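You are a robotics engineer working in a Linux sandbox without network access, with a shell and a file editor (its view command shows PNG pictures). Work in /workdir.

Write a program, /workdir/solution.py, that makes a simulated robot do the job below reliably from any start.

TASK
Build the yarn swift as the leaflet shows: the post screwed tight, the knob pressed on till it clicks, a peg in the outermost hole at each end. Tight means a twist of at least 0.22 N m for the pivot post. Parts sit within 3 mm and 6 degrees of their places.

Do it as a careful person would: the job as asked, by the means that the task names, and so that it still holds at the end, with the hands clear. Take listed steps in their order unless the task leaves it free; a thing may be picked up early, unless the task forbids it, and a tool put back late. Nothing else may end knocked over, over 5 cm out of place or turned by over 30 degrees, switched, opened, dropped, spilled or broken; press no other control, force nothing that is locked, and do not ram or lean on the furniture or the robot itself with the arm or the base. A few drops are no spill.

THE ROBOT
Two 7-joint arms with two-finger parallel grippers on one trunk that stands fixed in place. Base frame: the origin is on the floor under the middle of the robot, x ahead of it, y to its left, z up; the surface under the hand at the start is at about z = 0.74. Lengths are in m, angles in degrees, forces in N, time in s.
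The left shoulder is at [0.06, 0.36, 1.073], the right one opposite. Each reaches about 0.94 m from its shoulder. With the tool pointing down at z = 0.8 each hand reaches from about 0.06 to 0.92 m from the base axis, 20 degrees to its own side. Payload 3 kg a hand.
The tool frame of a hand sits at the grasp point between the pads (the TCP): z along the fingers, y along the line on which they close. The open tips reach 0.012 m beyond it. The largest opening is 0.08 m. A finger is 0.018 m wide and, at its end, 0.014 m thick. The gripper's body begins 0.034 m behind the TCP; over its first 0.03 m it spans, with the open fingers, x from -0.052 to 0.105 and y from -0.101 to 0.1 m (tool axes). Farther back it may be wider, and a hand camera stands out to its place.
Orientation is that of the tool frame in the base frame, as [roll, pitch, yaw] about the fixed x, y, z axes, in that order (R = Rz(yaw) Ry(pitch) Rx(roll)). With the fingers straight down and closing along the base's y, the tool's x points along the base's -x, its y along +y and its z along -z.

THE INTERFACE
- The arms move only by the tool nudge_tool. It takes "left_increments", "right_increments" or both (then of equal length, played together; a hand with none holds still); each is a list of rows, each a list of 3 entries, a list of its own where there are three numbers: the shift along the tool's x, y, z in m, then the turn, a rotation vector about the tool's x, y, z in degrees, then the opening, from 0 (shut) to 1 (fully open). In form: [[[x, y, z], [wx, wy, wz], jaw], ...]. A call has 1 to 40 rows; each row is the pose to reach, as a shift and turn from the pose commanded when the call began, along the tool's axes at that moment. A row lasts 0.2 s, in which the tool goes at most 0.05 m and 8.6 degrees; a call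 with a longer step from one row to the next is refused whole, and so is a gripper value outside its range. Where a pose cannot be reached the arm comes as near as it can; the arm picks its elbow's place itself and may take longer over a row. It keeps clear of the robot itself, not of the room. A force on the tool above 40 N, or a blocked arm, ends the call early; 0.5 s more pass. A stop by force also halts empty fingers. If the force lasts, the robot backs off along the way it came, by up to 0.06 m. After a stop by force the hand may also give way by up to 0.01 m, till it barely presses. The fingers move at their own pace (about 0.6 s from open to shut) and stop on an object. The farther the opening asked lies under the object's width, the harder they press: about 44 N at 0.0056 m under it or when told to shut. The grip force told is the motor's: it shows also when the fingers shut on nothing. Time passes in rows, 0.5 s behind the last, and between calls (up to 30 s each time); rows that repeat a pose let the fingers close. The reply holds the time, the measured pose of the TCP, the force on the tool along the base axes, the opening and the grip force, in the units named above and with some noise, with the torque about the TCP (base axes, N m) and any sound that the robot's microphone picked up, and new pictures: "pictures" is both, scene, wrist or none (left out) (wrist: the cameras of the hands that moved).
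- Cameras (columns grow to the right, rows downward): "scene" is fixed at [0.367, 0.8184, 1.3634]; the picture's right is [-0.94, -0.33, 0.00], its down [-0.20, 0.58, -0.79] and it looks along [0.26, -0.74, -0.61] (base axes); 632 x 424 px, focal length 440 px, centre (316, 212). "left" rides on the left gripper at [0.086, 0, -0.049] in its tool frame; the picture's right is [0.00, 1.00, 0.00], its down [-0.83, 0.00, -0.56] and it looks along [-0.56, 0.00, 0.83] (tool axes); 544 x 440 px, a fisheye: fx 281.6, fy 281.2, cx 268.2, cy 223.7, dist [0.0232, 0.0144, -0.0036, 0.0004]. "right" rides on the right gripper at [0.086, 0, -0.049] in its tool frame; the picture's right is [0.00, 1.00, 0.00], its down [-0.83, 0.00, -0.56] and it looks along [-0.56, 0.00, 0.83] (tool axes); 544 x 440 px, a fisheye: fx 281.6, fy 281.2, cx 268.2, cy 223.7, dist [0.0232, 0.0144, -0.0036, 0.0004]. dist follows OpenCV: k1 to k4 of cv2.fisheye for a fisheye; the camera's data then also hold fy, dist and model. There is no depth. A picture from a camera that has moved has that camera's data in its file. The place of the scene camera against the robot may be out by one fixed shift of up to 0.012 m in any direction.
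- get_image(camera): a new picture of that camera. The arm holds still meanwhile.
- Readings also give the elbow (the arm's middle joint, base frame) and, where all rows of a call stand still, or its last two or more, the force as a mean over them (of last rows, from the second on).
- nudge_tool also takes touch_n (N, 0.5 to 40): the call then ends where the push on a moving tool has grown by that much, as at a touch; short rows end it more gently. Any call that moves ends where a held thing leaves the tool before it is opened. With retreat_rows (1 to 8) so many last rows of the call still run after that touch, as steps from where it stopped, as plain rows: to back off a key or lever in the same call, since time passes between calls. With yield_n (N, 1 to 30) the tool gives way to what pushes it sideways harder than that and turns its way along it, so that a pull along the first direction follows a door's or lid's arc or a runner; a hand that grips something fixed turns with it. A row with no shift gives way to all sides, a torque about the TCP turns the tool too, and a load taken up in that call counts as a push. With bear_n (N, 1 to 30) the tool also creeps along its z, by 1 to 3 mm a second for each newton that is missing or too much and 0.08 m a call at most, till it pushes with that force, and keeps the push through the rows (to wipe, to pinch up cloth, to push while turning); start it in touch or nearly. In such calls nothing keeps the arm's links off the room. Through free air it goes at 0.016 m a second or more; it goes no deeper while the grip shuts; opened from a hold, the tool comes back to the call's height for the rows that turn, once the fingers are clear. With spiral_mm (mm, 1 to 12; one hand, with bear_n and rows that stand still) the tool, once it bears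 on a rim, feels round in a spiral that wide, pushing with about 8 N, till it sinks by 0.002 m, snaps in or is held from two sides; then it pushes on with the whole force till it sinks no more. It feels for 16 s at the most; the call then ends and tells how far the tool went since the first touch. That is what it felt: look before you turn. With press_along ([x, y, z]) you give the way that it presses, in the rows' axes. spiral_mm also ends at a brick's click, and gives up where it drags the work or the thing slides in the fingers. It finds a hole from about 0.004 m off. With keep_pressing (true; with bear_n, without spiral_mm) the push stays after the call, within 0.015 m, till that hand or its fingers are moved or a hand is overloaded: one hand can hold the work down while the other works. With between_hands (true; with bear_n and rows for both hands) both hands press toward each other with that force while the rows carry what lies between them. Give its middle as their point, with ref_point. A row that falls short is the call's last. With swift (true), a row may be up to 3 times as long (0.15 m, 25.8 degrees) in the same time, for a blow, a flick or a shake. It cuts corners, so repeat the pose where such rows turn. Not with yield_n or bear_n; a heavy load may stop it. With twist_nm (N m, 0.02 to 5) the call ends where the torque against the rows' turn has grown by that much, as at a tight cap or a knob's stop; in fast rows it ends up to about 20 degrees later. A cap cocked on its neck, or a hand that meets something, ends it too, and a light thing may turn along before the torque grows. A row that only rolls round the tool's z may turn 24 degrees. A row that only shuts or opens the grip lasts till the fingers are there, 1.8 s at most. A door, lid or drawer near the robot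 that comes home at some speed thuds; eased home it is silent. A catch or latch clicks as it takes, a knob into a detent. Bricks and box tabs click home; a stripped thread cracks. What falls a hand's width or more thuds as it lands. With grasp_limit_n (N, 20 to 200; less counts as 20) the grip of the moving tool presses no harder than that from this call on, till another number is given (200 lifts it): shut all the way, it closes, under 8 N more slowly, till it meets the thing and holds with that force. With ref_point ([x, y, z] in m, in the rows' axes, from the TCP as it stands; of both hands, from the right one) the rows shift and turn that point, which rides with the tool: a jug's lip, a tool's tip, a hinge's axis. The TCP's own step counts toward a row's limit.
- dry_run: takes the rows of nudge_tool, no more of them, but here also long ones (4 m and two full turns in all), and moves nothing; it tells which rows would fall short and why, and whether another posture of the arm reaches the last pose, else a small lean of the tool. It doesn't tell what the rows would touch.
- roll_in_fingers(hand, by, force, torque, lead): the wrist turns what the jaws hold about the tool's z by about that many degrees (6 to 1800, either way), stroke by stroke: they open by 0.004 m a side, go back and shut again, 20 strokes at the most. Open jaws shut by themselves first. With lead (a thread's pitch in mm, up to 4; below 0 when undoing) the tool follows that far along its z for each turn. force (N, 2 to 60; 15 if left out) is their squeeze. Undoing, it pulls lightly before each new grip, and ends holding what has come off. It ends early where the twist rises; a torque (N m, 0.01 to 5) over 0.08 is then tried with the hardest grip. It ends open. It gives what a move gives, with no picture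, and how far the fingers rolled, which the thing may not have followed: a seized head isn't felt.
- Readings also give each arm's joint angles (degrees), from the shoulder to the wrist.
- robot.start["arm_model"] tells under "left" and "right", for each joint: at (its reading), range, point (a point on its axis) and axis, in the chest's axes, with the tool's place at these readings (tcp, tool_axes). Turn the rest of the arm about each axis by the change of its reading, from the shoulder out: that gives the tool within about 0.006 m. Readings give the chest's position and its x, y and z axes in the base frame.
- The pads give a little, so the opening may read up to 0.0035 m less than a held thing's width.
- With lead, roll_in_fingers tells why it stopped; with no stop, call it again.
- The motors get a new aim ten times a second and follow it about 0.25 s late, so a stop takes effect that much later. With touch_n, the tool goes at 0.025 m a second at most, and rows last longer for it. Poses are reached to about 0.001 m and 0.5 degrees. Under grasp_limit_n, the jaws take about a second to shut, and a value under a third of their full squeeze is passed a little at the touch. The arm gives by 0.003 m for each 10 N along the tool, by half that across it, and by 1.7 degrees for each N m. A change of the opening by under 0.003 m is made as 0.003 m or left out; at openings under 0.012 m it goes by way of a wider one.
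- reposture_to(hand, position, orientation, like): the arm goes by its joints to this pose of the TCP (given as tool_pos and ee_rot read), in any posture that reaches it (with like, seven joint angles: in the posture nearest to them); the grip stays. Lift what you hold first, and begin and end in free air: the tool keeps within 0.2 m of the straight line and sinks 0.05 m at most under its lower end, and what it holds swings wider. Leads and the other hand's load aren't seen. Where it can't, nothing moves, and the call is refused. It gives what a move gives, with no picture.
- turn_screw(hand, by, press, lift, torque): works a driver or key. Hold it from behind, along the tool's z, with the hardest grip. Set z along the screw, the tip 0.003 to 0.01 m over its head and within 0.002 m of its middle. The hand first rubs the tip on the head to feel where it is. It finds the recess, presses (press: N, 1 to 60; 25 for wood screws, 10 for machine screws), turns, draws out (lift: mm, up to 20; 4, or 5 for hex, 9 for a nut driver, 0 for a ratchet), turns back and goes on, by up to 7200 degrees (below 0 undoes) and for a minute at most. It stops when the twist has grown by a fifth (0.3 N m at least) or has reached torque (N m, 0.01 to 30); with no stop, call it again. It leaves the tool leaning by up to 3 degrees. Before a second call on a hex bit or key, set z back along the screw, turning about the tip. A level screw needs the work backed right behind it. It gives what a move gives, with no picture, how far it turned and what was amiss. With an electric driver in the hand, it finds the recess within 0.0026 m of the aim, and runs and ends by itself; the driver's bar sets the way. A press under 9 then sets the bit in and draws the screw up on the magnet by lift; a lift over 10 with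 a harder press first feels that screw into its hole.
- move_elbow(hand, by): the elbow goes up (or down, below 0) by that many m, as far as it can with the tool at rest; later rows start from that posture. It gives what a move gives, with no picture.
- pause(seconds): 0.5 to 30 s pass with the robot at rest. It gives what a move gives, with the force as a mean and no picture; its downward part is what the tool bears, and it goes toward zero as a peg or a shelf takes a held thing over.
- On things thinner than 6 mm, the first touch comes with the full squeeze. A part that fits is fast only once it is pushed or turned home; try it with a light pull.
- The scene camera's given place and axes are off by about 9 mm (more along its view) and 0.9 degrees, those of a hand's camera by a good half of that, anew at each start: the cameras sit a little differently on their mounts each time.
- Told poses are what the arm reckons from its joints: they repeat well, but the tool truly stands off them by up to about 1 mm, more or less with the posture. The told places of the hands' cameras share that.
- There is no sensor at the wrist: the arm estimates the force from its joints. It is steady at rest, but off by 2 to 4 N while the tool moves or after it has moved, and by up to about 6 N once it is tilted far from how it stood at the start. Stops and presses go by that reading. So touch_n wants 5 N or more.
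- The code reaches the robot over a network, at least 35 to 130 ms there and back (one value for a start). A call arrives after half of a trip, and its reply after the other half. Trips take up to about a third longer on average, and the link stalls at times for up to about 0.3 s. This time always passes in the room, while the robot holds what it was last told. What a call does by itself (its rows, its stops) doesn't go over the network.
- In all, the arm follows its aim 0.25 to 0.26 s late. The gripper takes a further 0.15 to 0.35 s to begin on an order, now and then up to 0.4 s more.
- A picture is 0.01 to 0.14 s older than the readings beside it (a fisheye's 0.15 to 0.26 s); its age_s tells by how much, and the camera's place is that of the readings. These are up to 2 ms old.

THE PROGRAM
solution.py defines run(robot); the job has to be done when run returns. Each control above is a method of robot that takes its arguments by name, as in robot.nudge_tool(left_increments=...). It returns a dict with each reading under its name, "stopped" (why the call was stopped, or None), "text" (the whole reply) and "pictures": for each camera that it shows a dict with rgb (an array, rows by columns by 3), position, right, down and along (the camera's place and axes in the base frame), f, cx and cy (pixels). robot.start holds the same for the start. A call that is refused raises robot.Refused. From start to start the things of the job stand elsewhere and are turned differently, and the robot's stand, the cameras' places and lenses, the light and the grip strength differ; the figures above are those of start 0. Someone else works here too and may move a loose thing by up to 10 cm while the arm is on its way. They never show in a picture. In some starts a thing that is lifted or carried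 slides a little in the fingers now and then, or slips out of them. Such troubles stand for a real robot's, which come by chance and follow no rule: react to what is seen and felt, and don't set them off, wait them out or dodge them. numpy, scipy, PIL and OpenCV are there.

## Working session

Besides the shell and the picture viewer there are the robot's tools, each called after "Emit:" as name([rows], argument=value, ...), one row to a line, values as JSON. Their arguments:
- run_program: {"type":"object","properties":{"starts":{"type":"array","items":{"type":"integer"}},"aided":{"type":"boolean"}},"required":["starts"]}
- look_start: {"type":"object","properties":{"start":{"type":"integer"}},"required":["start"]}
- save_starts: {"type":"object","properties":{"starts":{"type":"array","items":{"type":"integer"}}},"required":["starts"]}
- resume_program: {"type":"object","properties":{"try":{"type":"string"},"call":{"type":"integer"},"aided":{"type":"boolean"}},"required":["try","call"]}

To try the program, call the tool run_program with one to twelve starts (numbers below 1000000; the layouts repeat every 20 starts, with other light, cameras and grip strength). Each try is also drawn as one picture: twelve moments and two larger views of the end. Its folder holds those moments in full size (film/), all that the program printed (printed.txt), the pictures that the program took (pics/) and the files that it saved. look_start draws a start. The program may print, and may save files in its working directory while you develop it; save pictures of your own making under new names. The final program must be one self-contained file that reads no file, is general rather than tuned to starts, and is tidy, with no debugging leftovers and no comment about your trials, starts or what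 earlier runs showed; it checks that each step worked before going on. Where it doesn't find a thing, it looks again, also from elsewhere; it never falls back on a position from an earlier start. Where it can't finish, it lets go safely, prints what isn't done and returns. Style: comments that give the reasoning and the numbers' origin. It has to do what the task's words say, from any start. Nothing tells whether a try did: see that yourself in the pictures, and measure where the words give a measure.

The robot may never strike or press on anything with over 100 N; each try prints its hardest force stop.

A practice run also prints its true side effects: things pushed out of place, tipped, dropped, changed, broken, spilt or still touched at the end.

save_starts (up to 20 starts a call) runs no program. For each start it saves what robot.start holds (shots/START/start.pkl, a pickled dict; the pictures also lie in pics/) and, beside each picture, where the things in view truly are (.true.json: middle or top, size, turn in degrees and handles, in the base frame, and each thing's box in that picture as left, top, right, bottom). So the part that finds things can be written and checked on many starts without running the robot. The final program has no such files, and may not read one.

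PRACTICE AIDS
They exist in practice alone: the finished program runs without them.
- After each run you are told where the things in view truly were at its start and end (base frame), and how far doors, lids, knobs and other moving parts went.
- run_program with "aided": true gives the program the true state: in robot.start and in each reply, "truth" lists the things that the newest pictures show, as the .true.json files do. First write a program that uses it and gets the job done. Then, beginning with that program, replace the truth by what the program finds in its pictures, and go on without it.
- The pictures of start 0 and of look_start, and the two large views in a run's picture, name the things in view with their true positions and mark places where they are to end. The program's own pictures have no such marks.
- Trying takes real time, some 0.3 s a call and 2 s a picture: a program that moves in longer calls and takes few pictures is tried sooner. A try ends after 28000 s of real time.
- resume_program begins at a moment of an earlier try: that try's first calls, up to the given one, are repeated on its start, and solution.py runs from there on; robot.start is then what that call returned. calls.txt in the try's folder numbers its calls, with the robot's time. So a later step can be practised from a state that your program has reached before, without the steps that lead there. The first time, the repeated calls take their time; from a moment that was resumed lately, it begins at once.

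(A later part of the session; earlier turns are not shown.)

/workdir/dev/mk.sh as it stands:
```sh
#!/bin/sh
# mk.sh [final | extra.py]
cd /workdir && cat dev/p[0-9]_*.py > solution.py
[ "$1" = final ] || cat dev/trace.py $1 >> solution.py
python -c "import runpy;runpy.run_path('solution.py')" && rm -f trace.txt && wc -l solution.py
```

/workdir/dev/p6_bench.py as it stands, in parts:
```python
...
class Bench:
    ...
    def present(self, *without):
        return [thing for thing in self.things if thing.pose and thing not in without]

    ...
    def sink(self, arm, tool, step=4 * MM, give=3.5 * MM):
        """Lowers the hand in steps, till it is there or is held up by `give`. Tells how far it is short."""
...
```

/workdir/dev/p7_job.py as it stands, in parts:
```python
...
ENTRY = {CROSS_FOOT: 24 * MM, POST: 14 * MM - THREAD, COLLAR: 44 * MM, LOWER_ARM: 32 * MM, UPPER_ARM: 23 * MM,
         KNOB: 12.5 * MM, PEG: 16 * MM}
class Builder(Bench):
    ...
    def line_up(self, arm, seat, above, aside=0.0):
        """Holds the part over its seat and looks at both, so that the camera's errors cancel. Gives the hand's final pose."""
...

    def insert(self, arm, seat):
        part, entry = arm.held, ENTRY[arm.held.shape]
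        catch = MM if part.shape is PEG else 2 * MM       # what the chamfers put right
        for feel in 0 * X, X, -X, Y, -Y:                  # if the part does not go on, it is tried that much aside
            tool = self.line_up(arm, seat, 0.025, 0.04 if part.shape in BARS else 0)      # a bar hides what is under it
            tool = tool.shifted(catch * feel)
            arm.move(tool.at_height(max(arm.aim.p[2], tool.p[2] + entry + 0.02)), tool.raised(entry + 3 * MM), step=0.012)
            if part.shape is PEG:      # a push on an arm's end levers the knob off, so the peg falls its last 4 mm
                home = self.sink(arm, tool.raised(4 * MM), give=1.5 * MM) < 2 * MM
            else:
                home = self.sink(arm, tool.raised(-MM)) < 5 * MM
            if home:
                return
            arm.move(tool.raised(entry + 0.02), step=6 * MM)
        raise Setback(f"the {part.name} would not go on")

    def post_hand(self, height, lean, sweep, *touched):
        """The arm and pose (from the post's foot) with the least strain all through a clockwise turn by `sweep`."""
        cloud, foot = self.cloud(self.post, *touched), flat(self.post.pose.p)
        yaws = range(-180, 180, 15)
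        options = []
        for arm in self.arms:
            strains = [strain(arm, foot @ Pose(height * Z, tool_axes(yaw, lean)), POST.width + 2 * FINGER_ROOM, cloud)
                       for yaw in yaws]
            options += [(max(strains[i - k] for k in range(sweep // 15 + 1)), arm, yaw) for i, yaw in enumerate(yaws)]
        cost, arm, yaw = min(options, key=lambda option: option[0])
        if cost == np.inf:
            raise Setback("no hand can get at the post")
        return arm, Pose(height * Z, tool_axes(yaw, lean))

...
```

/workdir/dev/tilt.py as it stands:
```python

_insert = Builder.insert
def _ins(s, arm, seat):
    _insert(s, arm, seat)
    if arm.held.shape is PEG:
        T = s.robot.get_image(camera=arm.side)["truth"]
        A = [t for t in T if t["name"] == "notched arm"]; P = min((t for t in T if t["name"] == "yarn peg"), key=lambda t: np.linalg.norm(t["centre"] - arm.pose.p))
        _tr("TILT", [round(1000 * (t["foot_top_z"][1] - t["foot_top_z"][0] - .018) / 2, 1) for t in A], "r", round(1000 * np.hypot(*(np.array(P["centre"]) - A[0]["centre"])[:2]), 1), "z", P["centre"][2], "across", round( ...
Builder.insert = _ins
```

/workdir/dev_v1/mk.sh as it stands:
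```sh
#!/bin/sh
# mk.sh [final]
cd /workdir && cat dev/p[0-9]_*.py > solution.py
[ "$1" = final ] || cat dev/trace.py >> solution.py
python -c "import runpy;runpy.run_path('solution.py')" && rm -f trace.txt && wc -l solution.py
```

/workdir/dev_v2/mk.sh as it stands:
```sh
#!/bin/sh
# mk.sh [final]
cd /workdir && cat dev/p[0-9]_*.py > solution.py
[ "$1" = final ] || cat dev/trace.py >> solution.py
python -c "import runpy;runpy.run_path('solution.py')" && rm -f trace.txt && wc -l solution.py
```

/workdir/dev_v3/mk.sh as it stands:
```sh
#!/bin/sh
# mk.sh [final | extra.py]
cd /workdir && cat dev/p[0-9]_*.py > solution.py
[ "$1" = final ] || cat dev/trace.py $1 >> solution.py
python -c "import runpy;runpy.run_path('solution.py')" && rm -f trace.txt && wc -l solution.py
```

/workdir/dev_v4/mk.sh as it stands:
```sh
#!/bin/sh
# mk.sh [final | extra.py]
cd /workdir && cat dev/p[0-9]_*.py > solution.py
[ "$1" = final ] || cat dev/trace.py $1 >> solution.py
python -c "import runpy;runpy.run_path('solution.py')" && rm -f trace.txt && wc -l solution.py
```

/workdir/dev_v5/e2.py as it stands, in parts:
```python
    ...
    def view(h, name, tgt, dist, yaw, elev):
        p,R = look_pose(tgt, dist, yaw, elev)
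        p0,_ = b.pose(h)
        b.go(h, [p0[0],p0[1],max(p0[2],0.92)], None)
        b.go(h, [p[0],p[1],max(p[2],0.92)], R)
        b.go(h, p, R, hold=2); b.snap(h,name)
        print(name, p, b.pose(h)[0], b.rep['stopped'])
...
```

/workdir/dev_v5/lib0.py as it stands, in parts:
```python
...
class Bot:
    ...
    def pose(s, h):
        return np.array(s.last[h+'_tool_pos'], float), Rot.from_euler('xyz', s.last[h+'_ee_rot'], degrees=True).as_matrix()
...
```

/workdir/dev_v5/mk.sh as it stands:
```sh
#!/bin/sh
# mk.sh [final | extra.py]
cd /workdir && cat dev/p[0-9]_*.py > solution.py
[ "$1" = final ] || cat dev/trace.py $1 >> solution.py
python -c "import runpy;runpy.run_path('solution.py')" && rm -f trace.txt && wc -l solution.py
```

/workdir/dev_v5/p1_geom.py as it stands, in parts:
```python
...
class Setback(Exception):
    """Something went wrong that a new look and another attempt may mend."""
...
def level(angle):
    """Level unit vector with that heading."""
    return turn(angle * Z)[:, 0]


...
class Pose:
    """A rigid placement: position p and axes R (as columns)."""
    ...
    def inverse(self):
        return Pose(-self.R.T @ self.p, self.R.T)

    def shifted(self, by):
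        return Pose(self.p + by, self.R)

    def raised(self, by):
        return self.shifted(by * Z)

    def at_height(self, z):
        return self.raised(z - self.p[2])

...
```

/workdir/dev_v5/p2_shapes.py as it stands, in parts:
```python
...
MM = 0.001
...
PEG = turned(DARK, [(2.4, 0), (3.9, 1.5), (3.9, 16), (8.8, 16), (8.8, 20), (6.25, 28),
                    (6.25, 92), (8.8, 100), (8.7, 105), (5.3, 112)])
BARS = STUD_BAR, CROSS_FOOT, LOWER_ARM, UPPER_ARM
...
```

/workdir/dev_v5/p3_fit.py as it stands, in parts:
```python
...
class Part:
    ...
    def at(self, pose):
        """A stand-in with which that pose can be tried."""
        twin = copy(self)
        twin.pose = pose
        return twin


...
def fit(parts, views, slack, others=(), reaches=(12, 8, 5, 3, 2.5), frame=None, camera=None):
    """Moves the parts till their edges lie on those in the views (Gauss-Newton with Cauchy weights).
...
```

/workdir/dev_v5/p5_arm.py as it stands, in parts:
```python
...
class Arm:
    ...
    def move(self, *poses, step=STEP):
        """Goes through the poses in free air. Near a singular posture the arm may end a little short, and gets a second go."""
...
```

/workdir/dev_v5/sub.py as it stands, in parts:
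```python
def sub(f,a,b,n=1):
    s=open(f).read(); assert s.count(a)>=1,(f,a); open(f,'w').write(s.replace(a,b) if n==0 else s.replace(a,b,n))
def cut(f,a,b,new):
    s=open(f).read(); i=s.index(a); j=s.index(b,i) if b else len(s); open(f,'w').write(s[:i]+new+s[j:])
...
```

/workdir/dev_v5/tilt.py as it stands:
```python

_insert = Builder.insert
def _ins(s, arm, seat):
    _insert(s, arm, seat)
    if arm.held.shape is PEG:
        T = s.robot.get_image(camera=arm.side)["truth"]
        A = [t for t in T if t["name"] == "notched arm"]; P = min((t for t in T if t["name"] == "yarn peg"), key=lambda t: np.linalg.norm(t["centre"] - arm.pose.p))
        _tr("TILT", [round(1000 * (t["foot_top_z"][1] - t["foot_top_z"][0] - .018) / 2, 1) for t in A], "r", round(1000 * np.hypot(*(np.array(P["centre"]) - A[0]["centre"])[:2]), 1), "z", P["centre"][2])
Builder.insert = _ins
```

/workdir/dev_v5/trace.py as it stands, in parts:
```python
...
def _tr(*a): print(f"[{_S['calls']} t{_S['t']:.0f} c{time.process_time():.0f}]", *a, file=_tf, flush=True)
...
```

```bash
cd /workdir; cat > /tmp/ed.py <<'E'
exec(open('dev/sub.py').read())
cut(J, '    def insert(self, arm, seat):', '    def post_hand(', '''    def lower_peg(self, arm, tool):
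        """A peg that lands on the hole's rim tips the arms, too lightly to be felt, till they lever the knob off. So it stops
        7 mm deep for a look at them, and it is left to fall its last 4 mm. Tells whether it went in."""
        self.sink(arm, tool.raised(ENTRY[PEG] - 7 * MM), give=1.5 * MM)
        bars, tip = (self.lower_arm, self.upper_arm), arm.held.pose.p
        seen = [bar.at(bar.pose) for bar in bars]
        fit(seen, [arm.view()], (1, 1, 1, 3, 3, 1), self.present(*bars), frame=Pose(bars[0].pose.p))
        dip = tip[2] - (seen[0].pose @ bars[0].pose.inverse())(tip)[2]
        return dip < 3 * MM and self.sink(arm, tool.raised(4 * MM), give=1.5 * MM) < 2 * MM

    def insert(self, arm, seat):
        part, entry = arm.held, ENTRY[arm.held.shape]
        catch = (1.2 if part.shape is PEG else 2) * MM       # what the play and the chamfers forgive
        for feel in 0 * X, X, -X, Y, -Y:                     # if the part does not go on, it is tried that much aside
            tool = self.line_up(arm, seat, 0.025, 0.04 if part.shape in BARS else 0)      # a bar hides what is under it
            tool = tool.shifted(catch * feel)
            arm.move(tool.at_height(max(arm.aim.p[2], tool.p[2] + entry + 0.02)), tool.raised(entry + 3 * MM), step=0.012)
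            home = self.lower_peg(arm, tool) if part.shape is PEG else self.sink(arm, tool.raised(-MM)) < 5 * MM
            if home:
                return
            arm.move(tool.raised(entry + 0.02), step=6 * MM)
        raise Setback(f"the {part.name} would not go on")

''')
E
cat dev/sub.py; python /tmp/ed.py; grep -n "def lower_peg" -B18 -A28 dev/p7_job.py
cat >> dev/tilt.py <<'E'
_lower = Builder.lower_peg
def _low(s, arm, tool):
    r = _lower(s, arm, tool); A = [t for t in _S['truth'] if t["name"] == "notched arm"]
    _tr("HALF", r, [round(1000 * (t["foot_top_z"][1] - t["foot_top_z"][0] - .018) / 2, 1) for t in A]); return r
Builder.lower_peg = _low
E
cat dev/tilt.py > dev/tilt2.py; cat >> dev/tilt2.py <<'E'
# a fixed aiming error of 1.6 mm for each peg, to exercise the retries
_line = Builder.line_up
def _lu(s, arm, seat, *a):
    t = _line(s, arm, seat, *a)
    return t.shifted(1.6 * MM * level(len(s.built) * 110 + s.foot_yaw // 10 * 50)) if arm.held.shape is PEG else t
Builder.line_up = _lu
E
dev/mk.sh dev/tilt2.py; awk 'length>130{print FILENAME": "FNR}' dev/p[0-9]_*.py
```

```text
def sub(f,a,b,n=1):
    s=open(f).read(); assert s.count(a)>=1,(f,a); open(f,'w').write(s.replace(a,b) if n==0 else s.replace(a,b,n))
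def cut(f,a,b,new):
    s=open(f).read(); i=s.index(a); j=s.index(b,i) if b else len(s); open(f,'w').write(s[:i]+new+s[j:])
G,S,F,D,A,B,J=['/workdir/dev/'+n for n in 'p1_geom.py p2_shapes.py p3_fit.py p4_find.py p5_arm.py p6_bench.py p7_job.py'.split()]
TR='/workdir/dev/trace.py'
257-
258-    def line_up(self, arm, seat, above, aside=0.0):
259-        """Holds the part over its seat and looks at both, so that the camera's errors cancel. Gives the hand's final pose."""
260-        def hand():
261-            # The camera judges least well along its view. At a peg it looks across the arm, which can spin to make up for that.
262-            closing = level(self.arm_yaw + heading(seat.p)) * (arm.held.shape is PEG)
263-            tool = self.hand_for(arm, self.place(arm.held.shape, seat), closing)
264-            if not tool:
265-                raise Setback(f"the {arm.held.name} cannot be put on as it is held")
266-            return tool
267-
268-        tool = hand()
269-        self.travel(arm, tool.raised(ENTRY[arm.held.shape] + above).shifted(aside * tool.R[:, 1]))
270-        view = arm.view()
271-        self.check_grip(arm, view)
272-        self.track([view])
273-        return hand()
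274-
275:    def lower_peg(self, arm, tool):
276-        """A peg that lands on the hole's rim tips the arms, too lightly to be felt, till they lever the knob off. So it stops
277-        7 mm deep for a look at them, and it is left to fall its last 4 mm. Tells whether it went in."""
278-        self.sink(arm, tool.raised(ENTRY[PEG] - 7 * MM), give=1.5 * MM)
279-        bars, tip = (self.lower_arm, self.upper_arm), arm.held.pose.p
280-        seen = [bar.at(bar.pose) for bar in bars]
281-        fit(seen, [arm.view()], (1, 1, 1, 3, 3, 1), self.present(*bars), frame=Pose(bars[0].pose.p))
282-        dip = tip[2] - (seen[0].pose @ bars[0].pose.inverse())(tip)[2]
283-        return dip < 3 * MM and self.sink(arm, tool.raised(4 * MM), give=1.5 * MM) < 2 * MM
284-
285-    def insert(self, arm, seat):
286-        part, entry = arm.held, ENTRY[arm.held.shape]
287-        catch = (1.2 if part.shape is PEG else 2) * MM       # what the play and the chamfers forgive
288-        for feel in 0 * X, X, -X, Y, -Y:                     # if the part does not go on, it is tried that much aside
289-            tool = self.line_up(arm, seat, 0.025, 0.04 if part.shape in BARS else 0)      # a bar hides what is under it
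290-            tool = tool.shifted(catch * feel)
291-            arm.move(tool.at_height(max(arm.aim.p[2], tool.p[2] + entry + 0.02)), tool.raised(entry + 3 * MM), step=0.012)
292-            home = self.lower_peg(arm, tool) if part.shape is PEG else self.sink(arm, tool.raised(-MM)) < 5 * MM
293-            if home:
294-                return
295-            arm.move(tool.raised(entry + 0.02), step=6 * MM)
296-        raise Setback(f"the {part.name} would not go on")
297-
298-    def post_hand(self, height, lean, sweep, *touched):
299-        """The arm and pose (from the post's foot) with the least strain all through a clockwise turn by `sweep`."""
300-        cloud, foot = self.cloud(self.post, *touched), flat(self.post.pose.p)
301-        yaws = range(-180, 180, 15)
302-        options = []
303-        for arm in self.arms:
1843 solution.py
```

Emit:
run_program(starts=[151,152,153,154,155,157,158,159], aided=true)

```text
start 151: the program ran to its end; ended at 863 s after 419 calls; force stops 0; side effects: none; picture: runs/045_start151/film.png
truly, at the start (base frame, m): studded foot bar middle [0.645, 0.054, 0.758], turned -121.0 degrees; cross foot middle [0.779, 0.078, 0.751], turned 66.0 degrees; bearing collar middle [0.496, -0.172, 0.751], turned -131.0 degrees; notched arm middle [0.761, 0.499, 0.749], turned -9.0 degrees; notched arm middle [0.695, 0.357, 0.762], turned -14.0 degrees; yarn peg middle [0.614, -0.264, 0.803], turned -131.0 degrees; yarn peg middle [0.585, -0.298, 0.803], turned -131.0 degrees; yarn peg middle [0.555, -0.332, 0.803], turned -131.0 degrees; yarn peg middle [0.526, -0.366, 0.803], turned -131.0 degrees; pivot post middle [0.467, -0.305, 0.792], turned -131.0 degrees; axle knob middle [0.457, -0.217, 0.76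], turned -131.0 degrees; blue peg tray middle [0.51, -0.263, 0.751], turned -131.0 degrees; blue arm tray middle [0.694, 0.353, 0.746], turned -104.0 degrees
truly, at the end (base frame, m): studded foot bar middle [0.644, 0.053, 0.758], turned -123.0 degrees; cross foot middle [0.644, 0.053, 0.752], turned 147.0 degrees; bearing collar middle [0.644, 0.053, 0.819], turned -125.0 degrees; notched arm middle [0.644, 0.053, 0.834], turned 57.0 degrees; notched arm middle [0.644, 0.053, 0.834], turned -33.0 degrees; yarn peg middle [0.554, -0.084, 0.883], turned 140.0 degrees; yarn peg middle [0.506, 0.142, 0.883], turned -125.0 degrees; yarn peg middle [0.781, -0.035, 0.883], turned -98.0 degrees; yarn peg middle [0.733, 0.189, 0.883], turned 162.0 degrees; pivot post middle [0.644, 0.053, 0.81], turned -143.0 degrees; axle knob middle [0.644, 0.053, 0.86], turned -135.0 degrees; blue arm tray middle [0.694, 0.353, 0.746], turned -104.0 degrees
[419] The swift is built.

start 152: the program ran to its end; ended at 1007 s after 511 calls; force stops 0; side effects: none; picture: runs/045_start152/film.png
truly, at the start (base frame, m): studded foot bar middle [0.552, 0.051, 0.758], turned -74.0 degrees; cross foot middle [0.666, 0.145, 0.751], turned -85.0 degrees; bearing collar middle [0.452, -0.244, 0.751], turned -62.0 degrees; notched arm middle [0.6, 0.555, 0.757], turned -20.0 degrees; notched arm middle [0.576, 0.406, 0.762], turned 0.0 degrees; yarn peg middle [0.581, -0.167, 0.803], turned -62.0 degrees; yarn peg middle [0.602, -0.206, 0.803], turned -62.0 degrees; yarn peg middle [0.623, -0.246, 0.803], turned -62.0 degrees; yarn peg middle [0.644, -0.286, 0.803], turned -62.0 degrees; pivot post middle [0.566, -0.319, 0.792], turned -62.0 degrees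; axle knob middle [0.48, -0.297, 0.76], turned -62.0 degrees; blue peg tray middle [0.542, -0.264, 0.751], turned -62.0 degrees; blue arm tray middle [0.576, 0.402, 0.746], turned -90.0 degrees
truly, at the end (base frame, m): studded foot bar middle [0.552, 0.051, 0.758], turned -73.0 degrees; cross foot middle [0.551, 0.051, 0.752], turned -164.0 degrees; notched arm middle [0.552, 0.051, 0.834], turned -74.0 degrees; notched arm middle [0.552, 0.051, 0.834], turned 16.0 degrees; yarn peg middle [0.709, 0.097, 0.883], turned -91.0 degrees; yarn peg middle [0.508, 0.209, 0.883], turned -33.0 degrees; yarn peg middle [0.396, 0.006, 0.883], turned 22.0 degrees; yarn peg middle [0.596, -0.106, 0.883], turned -35.0 degrees; pivot post middle [0.552, 0.051, 0.81], turned -68.0 degrees; axle knob middle [0.552, 0.051, 0.86], turned -63.0 degrees; blue arm tray middle [0.576, 0.402, 0.746], turned -90.0 degrees
[436] putting in a peg: the peg would not go on
[511] The swift is built.

start 153: the program ran to its end; ended at 1182 s after 607 calls; force stops 0; side effects: none; picture: runs/045_start153/film.png
truly, at the start (base frame, m): studded foot bar middle [0.479, 0.033, 0.758], turned -88.0 degrees; cross foot middle [0.363, 0.001, 0.751], turned 69.0 degrees; bearing collar middle [0.381, -0.324, 0.751], turned -68.0 degrees; notched arm middle [0.391, 0.486, 0.759], turned 151.0 degrees; notched arm middle [0.457, 0.351, 0.762], turned 2.0 degrees; yarn peg middle [0.516, -0.26, 0.803], turned -68.0 degrees; yarn peg middle [0.534, -0.302, 0.803], turned -68.0 degrees; yarn peg middle [0.551, -0.344, 0.803], turned -68.0 degrees; yarn peg middle [0.568, -0.385, 0.803], turned -68.0 degrees; pivot post middle [0.486, -0.411, 0.792], turned -68.0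 degrees; axle knob middle [0.403, -0.38, 0.76], turned -68.0 degrees; yarn swift leaflet middle [0.825, 0.055, 0.873], turned -90.0 degrees; blue peg tray middle [0.468, -0.353, 0.751], turned -68.0 degrees
truly, at the end (base frame, m): studded foot bar middle [0.477, 0.04, 0.758], turned -108.0 degrees; cross foot middle [0.477, 0.04, 0.752], turned -17.0 degrees; notched arm middle [0.477, 0.04, 0.834], turned 72.0 degrees; notched arm middle [0.477, 0.04, 0.834], turned 162.0 degrees; yarn peg middle [0.428, -0.116, 0.883], turned -152.0 degrees; yarn peg middle [0.323, 0.091, 0.883], turned -64.0 degrees; yarn peg middle [0.526, 0.195, 0.883], turned 31.0 degrees; yarn peg middle [0.632, -0.011, 0.883], turned -153.0 degrees; pivot post middle [0.477, 0.04, 0.81], turned -97.0 degrees; axle knob middle [0.477, 0.04, 0.86], turned -70.0 degrees; blue peg tray middle [0.469, -0.353, 0.751], turned -68.0 degrees; blue arm tray middle [0.457, 0.347, 0.746], turned -88.0 degrees
[174] screwing the post down: the foot is not where it was
[454] putting in a peg: the peg would not go on
[607] The swift is built.

start 154: the program ran to its end; ended at 943 s after 504 calls; force stops 0; side effects: none; picture: runs/045_start154/film.png
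truly, at the start (base frame, m): studded foot bar middle [0.613, 0.071, 0.758], turned -100.0 degrees; cross foot middle [0.611, 0.324, 0.762], turned 144.0 degrees; bearing collar middle [0.473, -0.174, 0.751], turned -98.0 degrees; notched arm middle [0.736, 0.469, 0.762], turned -22.0 degrees; notched arm middle [0.711, 0.405, 0.762], turned -22.0 degrees; yarn peg middle [0.623, -0.186, 0.803], turned -98.0 degrees; yarn peg middle [0.617, -0.231, 0.803], turned -98.0 degrees; yarn peg middle [0.611, -0.275, 0.803], turned -98.0 degrees; yarn peg middle [0.605, -0.32, 0.803], turned -98.0 degrees; pivot post middle [0.522, -0.301, 0.792], turned -98.0 degrees; axle knob middle [0.465, -0.233, 0.76], turned -98.0 degrees; blue peg tray middle [0.535, -0.242, 0.751], turned -98.0 degrees; blue arm tray middle [0.709, 0.402, 0.746], turned -112.0 degrees; yarn swift leaflet middle [1.003, 0.014, 0.873], turned -115.0 degrees
truly, at the end (base frame, m): studded foot bar middle [0.612, 0.071, 0.758], turned -100.0 degrees; cross foot middle [0.612, 0.071, 0.752], turned 169.0 degrees; notched arm middle [0.611, 0.071, 0.834], turned -100.0 degrees; notched arm middle [0.611, 0.071, 0.834], turned -9.0 degrees; yarn peg middle [0.64, 0.232, 0.883], turned -145.0 degrees; yarn peg middle [0.583, -0.09, 0.883], turned 179.0 degrees; yarn peg middle [0.451, 0.098, 0.883], turned -47.0 degrees; yarn peg middle [0.772, 0.044, 0.883], turned -91.0 degrees; pivot post middle [0.612, 0.071, 0.81], turned -100.0 degrees; axle knob middle [0.612, 0.071, 0.86], turned -92.0 degrees; blue arm tray middle [0.709, 0.402, 0.746], turned -112.0 degrees
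[370] putting in a peg: the peg would not go on
[504] The swift is built.

start 155: the program ran to its end; ended at 776 s after 391 calls; force stops 0; side effects: none; picture: runs/045_start155/film.png
truly, at the start (base frame, m): studded foot bar middle [0.55, 0.009, 0.758], turned -83.0 degrees; cross foot middle [0.518, 0.231, 0.761], turned -21.0 degrees; bearing collar middle [0.344, -0.296, 0.751], turned -74.0 degrees; notched arm middle [0.619, 0.413, 0.762], turned -6.0 degrees; notched arm middle [0.612, 0.345, 0.762], turned -6.0 degrees; yarn peg middle [0.486, -0.248, 0.803], turned -74.0 degrees; yarn peg middle [0.498, -0.291, 0.803], turned -74.0 degrees; yarn peg middle [0.511, -0.335, 0.803], turned -74.0 degrees; yarn peg middle [0.523, -0.378, 0.803], turned -74.0 degrees; pivot post middle [0.439, -0.394, 0.792], turned -74.0 degrees; axle knob middle [0.36, -0.354, 0.76], turned -74.0 degrees; blue peg tray middle [0.428, -0.335, 0.751], turned -74.0 degrees; blue arm tray middle [0.611, 0.341, 0.746], turned -96.0 degrees
truly, at the end (base frame, m): studded foot bar middle [0.548, 0.01, 0.758], turned -85.0 degrees; cross foot middle [0.547, 0.01, 0.752], turned 5.0 degrees; notched arm middle [0.547, 0.01, 0.834], turned -86.0 degrees; notched arm middle [0.547, 0.01, 0.834], turned 4.0 degrees; yarn peg middle [0.71, 0.022, 0.883], turned -120.0 degrees; yarn peg middle [0.536, 0.173, 0.883], turned 9.0 degrees; yarn peg middle [0.559, -0.153, 0.883], turned -53.0 degrees; yarn peg middle [0.385, -0.002, 0.883], turned 23.0 degrees; pivot post middle [0.548, 0.01, 0.81], turned -79.0 degrees; axle knob middle [0.548, 0.01, 0.86], turned -70.0 degrees; blue arm tray middle [0.611, 0.341, 0.746], turned -96.0 degrees;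 blue peg tray middle [0.428, -0.335, 0.751], turned -74.0 degrees
[391] The swift is built.

start 157: the program ran to its end; ended at 841 s after 423 calls; force stops 0; side effects: none; picture: runs/045_start157/film.png
truly, at the start (base frame, m): studded foot bar middle [0.733, -0.009, 0.758], turned -118.0 degrees; cross foot middle [0.636, 0.162, 0.759], turned 91.0 degrees; bearing collar middle [0.49, -0.211, 0.751], turned -93.0 degrees; notched arm middle [0.821, 0.5, 0.758], turned 134.0 degrees; notched arm middle [0.785, 0.342, 0.762], turned -14.0 degrees; yarn peg middle [0.64, -0.21, 0.803], turned -93.0 degrees; yarn peg middle [0.638, -0.255, 0.803], turned -93.0 degrees; yarn peg middle [0.636, -0.3, 0.803], turned -93.0 degrees; yarn peg middle [0.634, -0.345, 0.803], turned -93.0 degrees; pivot post middle [0.549, -0.334, 0.792], turned -93.0 degrees; axle knob middle [0.487, -0.271, 0.76], turned -93.0 degrees; blue peg tray middle [0.557, -0.274, 0.751], turned -93.0 degrees
truly, at the end (base frame, m): studded foot bar middle [0.672, -0.008, 0.758], turned -136.0 degrees; cross foot middle [0.672, -0.007, 0.752], turned 135.0 degrees; bearing collar middle [0.672, -0.008, 0.819], turned -91.0 degrees; notched arm middle [0.671, -0.007, 0.834], turned 44.0 degrees; notched arm middle [0.672, -0.007, 0.834], turned -46.0 degrees; yarn peg middle [0.553, -0.12, 0.883], turned -178.0 degrees; yarn peg middle [0.784, -0.126, 0.883], turned -95.0 degrees; yarn peg middle [0.559, 0.111, 0.883], turned -96.0 degrees; yarn peg middle [0.789, 0.105, 0.883], turned -141.0 degrees; pivot post middle [0.672, -0.008, 0.81], turned -104.0 degrees; axle knob middle [0.672, -0.008, 0.86], turned -88.0 degrees
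[423] The swift is built.

start 158: the program ran to its end; ended at 883 s after 429 calls; force stops 0; side effects: none; picture: runs/045_start158/film.png
truly, at the start (base frame, m): studded foot bar middle [0.631, 0.016, 0.758], turned -79.0 degrees; cross foot middle [0.661, 0.541, 0.756], turned 171.0 degrees; bearing collar middle [0.415, -0.213, 0.751], turned -85.0 degrees; notched arm middle [0.707, 0.471, 0.762], turned -9.0 degrees; notched arm middle [0.697, 0.404, 0.762], turned -9.0 degrees; yarn peg middle [0.564, -0.194, 0.803], turned -85.0 degrees; yarn peg middle [0.568, -0.239, 0.803], turned -85.0 degrees; yarn peg middle [0.571, -0.283, 0.803], turned -85.0 degrees; yarn peg middle [0.575, -0.328, 0.803], turned -85.0 degrees; pivot post middle [0.49, -0.328, 0.792], turned -85.0 degrees; axle knob middle [0.42, -0.273, 0.76], turned -85.0 degrees; blue peg tray middle [0.49, -0.267, 0.751], turned -85.0 degrees; blue arm tray middle [0.696, 0.4, 0.746], turned -99.0 degrees; yarn swift leaflet middle [0.942, -0.023, 0.873], turned -97.0 degrees
truly, at the end (base frame, m): studded foot bar middle [0.631, 0.017, 0.758], turned -83.0 degrees; cross foot middle [0.631, 0.018, 0.752], turned -173.0 degrees; bearing collar middle [0.631, 0.017, 0.819], turned -76.0 degrees; notched arm middle [0.631, 0.018, 0.834], turned -84.0 degrees; notched arm middle [0.631, 0.018, 0.834], turned 6.0 degrees; yarn peg middle [0.793, 0.034, 0.883], turned -116.0 degrees; yarn peg middle [0.647, -0.144, 0.883], turned -115.0 degrees; yarn peg middle [0.469, 0.002, 0.883], turned 7.0 degrees; yarn peg middle [0.614, 0.18, 0.883], turned -116.0 degrees; pivot post middle [0.631, 0.017, 0.81], turned -103.0 degrees; axle knob middle [0.631, 0.017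, 0.86], turned -79.0 degrees; blue arm tray middle [0.696, 0.4, 0.746], turned -99.0 degrees
[253] putting on the upper arm: the left hand did not get to its place (stopped in row 7 (left hand): the held thing left the tool; the commanded pose is now the measured one)
[429] The swift is built.

start 159: the program ran to its end; ended at 858 s after 444 calls; force stops 0; side effects: none; picture: runs/045_start159/film.png
truly, at the start (base frame, m): studded foot bar middle [0.57, 0.127, 0.758], turned -61.0 degrees; cross foot middle [0.418, 0.2, 0.759], turned -68.0 degrees; bearing collar middle [0.516, -0.205, 0.751], turned -49.0 degrees; notched arm middle [0.425, 0.568, 0.749], turned 19.0 degrees; notched arm middle [0.472, 0.395, 0.762], turned 23.0 degrees; yarn peg middle [0.625, -0.102, 0.803], turned -49.0 degrees; yarn peg middle [0.654, -0.136, 0.803], turned -49.0 degrees; yarn peg middle [0.683, -0.17, 0.803], turned -49.0 degrees; yarn peg middle [0.713, -0.204, 0.803], turned -49.0 degrees; pivot post middle [0.643, -0.254, 0.792], turned -49.0 degrees; axle knob middle [0.555, -0.25, 0.76], turned -49.0 degrees; blue arm tray middle [0.473, 0.391, 0.746], turned -67.0 degrees; yarn swift leaflet middle [0.904, 0.202, 0.873], turned -79.0 degrees; blue peg tray middle [0.608, -0.205, 0.751], turned -49.0 degrees
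truly, at the end (base frame, m): studded foot bar middle [0.571, 0.129, 0.758], turned -63.0 degrees; cross foot middle [0.571, 0.129, 0.752], turned -153.0 degrees; notched arm middle [0.571, 0.129, 0.834], turned -62.0 degrees; notched arm middle [0.571, 0.129, 0.834], turned 28.0 degrees; yarn peg middle [0.715, 0.205, 0.883], turned -108.0 degrees; yarn peg middle [0.494, 0.273, 0.883], turned -17.0 degrees; yarn peg middle [0.427, 0.053, 0.883], turned 43.0 degrees; yarn peg middle [0.648, -0.015, 0.883], turned -28.0 degrees; pivot post middle [0.571, 0.129, 0.81], turned -60.0 degrees; axle knob middle [0.571, 0.129, 0.86], turned -53.0 degrees; blue arm tray middle [0.473, 0.391, 0.746], turned -67.0 degrees
[444] The swift is built.
```

```bash
cd /workdir; for s in 151 152 153 154 155 157 158 159; do f=runs/045_start$s/trace.txt; echo "$s $(grep -E "TILT|HALF|pop" $f | sed -E 's/.*TILT (\[[^]]*\]).*/T\1 ||/; s/.*HALF (.)[a-z]* (\[[^]]*\])/\1\2/; s/\.0//g' | tr '\n' ' ')"; done; awk -F'[][ ]' '$2>=160 && $2<=200' runs/045_start153/trace.txt | grep -v hop | cut -c1-170 | head -30
```

```text
151 F[4.5, 0.5] F[3.5, 0.5] F[5, 0.5] T[0, 0] T[0, 0] || T[0, 0] T[0, 0] || T[0, 0] T[0, 0] || F[5, 0.5] T[0, 0] T[0, 0] || 
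152 F[0, 7.5] F[0, 8.5] T[0, 0] T[0, 0] || F[6, 2.5] T[0, 0] T[1, 0.5] || T[0, 0] T[0, 0] || F[0, 7.5] F[0, 8.5] F[0, 6.5] F[0, 7.5] F[0, 7.5] F[0, 8.5] F[0, 9] T[0, 0] T[0, 0] || 
153 F[8.5, 0.5] F[8.5, 1.5] F[8.5, 1.5] F[6.5, 1.5] F[9.5, 1.5] F[6, 0.5] F[6.5, 0.5] F[7.5, 1.5] T[0, 0] T[0, 0] || F[0, 5.5] F[0, 7.5] T[0, 0] T[0, 0] || T[0, 0] T[0, 0] || T[0, 0] T[0, 0] || 
154 F[5.5, 0.5] T[2, 0] T[2, 0] || F[0, 6.5] F[0, 4.5] F[0, 7.5] F[0, 7.5] F[0, 6] F[0, 8] T[0, 0] T[0, 0] || T[0, 0] T[0, 0] || F[6.5, 0.5] F[9, 0.5] F[6.5, 0.5] F[8.5, 0.5] T[0, 0] T[0, 0] || 
155 T[0, 0] T[0, 0] || T[3, 1] T[5.5, 2.5] || F[6.5, 3.5] T[0, 0] T[0, 0] || T[0, 0] T[0, 0] || 
157 F[8, 0.5] T[0, 0] T[0, 0] || T[0, 0] T[0, 0] || F[0, 6.5] T[0, 2] T[0, 0] || F[7.5, 0.5] T[0, 0] T[0, 0] || 
158 F[0, 5] F[0, 6] T[0, 0] T[0, 0] || T[0, 0] T[0, 0] || T[0, 0] T[0, 0] || T[0, 0] T[0, 0] || 
159 F[0, 8] F[0, 7.5] T[0, 0] T[0, 0] || T[1, 0] T[0, 0] || F[7.5, 3.5] F[8, 3.5] T[0, 0] T[0, 0] || F[0, 8.5] F[0, 9.5] T[0, 0] T[0, 0] || 
[174 t404 c67] fit#16 track_foot<post_rise [29, 30] False STUD_BAR [478.8  32.8 763. ] y-87.5 up[0. 0.] 0.00 0.00 0.00
[174 t404 c67] PRINT screwing the post down: the foot is not where it was
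[195 t440 c72] fit#17 track_foot<find_swift [36, 37, 38] True STUD_BAR [478.8  38.3 763.4] y-101.9 up[-0.  0.] 0.92 0.96 0.86
[195 t440 c76] identify 
[197 t454 c77] fit#18 track_foot<track [39] True STUD_BAR [478.3  37.9 762.7] y-101.8 up[0.  0.1] 0.90 0.97 0.56
[199 t459 c77] reach_down err [-0.7  0.5  0.7]
```

```bash
cd /workdir; dev/mk.sh final; md5sum solution.py; cp solution.py final_v6.py; rm -rf dev_v6; cp -r dev dev_v6; awk 'length>130{print FILENAME": "FNR}' solution.py; python -m pyflakes solution.py 2>&1 | head; grep -nE "truth|open\(|pickle|trace|start [0-9]|trial|earlier" solution.py | head; sed -n 1,40p solution.py
```

```text
1752 solution.py
2e4ec75b1c59abe0176d539ab17ef023  solution.py
python3.13: No module named pyflakes
649:                trial = thing.at(pose)
650:                if (score > best[0] and settle(trial, self.views, self.known) and score * trial.support > best[0]
651:                        and not any(other.shape.holds(other.pose.inverse()(trial.pose(shape.skin.mean(0))), 2 * MM)
653:                    best = score * trial.support, trial.pose
982:    failed = sum(np.linalg.norm(tool.p - pose.p) < 0.12 and np.trace(tool.R.T @ pose.R) > 2.6 for pose in arm.setbacks)
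1359:            trial = thing.at(lost[thing])
1360:            return trial.pose if trial.pose and settle(trial, views, search.known) and trial.support > CLEAR else None
"""Builds the yarn swift in the leaflet's order: foot bars, post, collar, the two arms, knob, four pegs.

The hand cameras give no depth, but the shapes of the parts are known. So a thing is first found by its colour in views
from several places, and then fixed to about a millimetre by fitting its edges. Each grip is chosen for its room and
reach, both where the part lies and where it is to go. Each step is checked: a seat by sight, the post's tightness by the
twist on the hand, the knob by its click. After any setback the table is looked over anew and the work goes on from there.
"""

from collections import namedtuple
from contextlib import suppress
from copy import copy
from functools import cached_property, partial
from itertools import chain, product

import cv2
import numpy as np
from scipy.ndimage import binary_fill_holes
from scipy.spatial.transform import Rotation


class Setback(Exception):
    """Something went wrong that a new look and another attempt may mend."""


class NoRoom(Setback):
    """No hand can get at a part."""


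# ----------------------------------------------------------------------------- frames

X, Y, Z = np.eye(3)
DOWN = np.diag([-1.0, 1.0, -1.0])        # tool axes with the fingers down and the camera on the robot's side


def turn(vector):
    """Rotation matrix of a rotation vector in degrees."""
    return Rotation.from_rotvec(vector, degrees=True).as_matrix()


def turn_vector(matrix):
```

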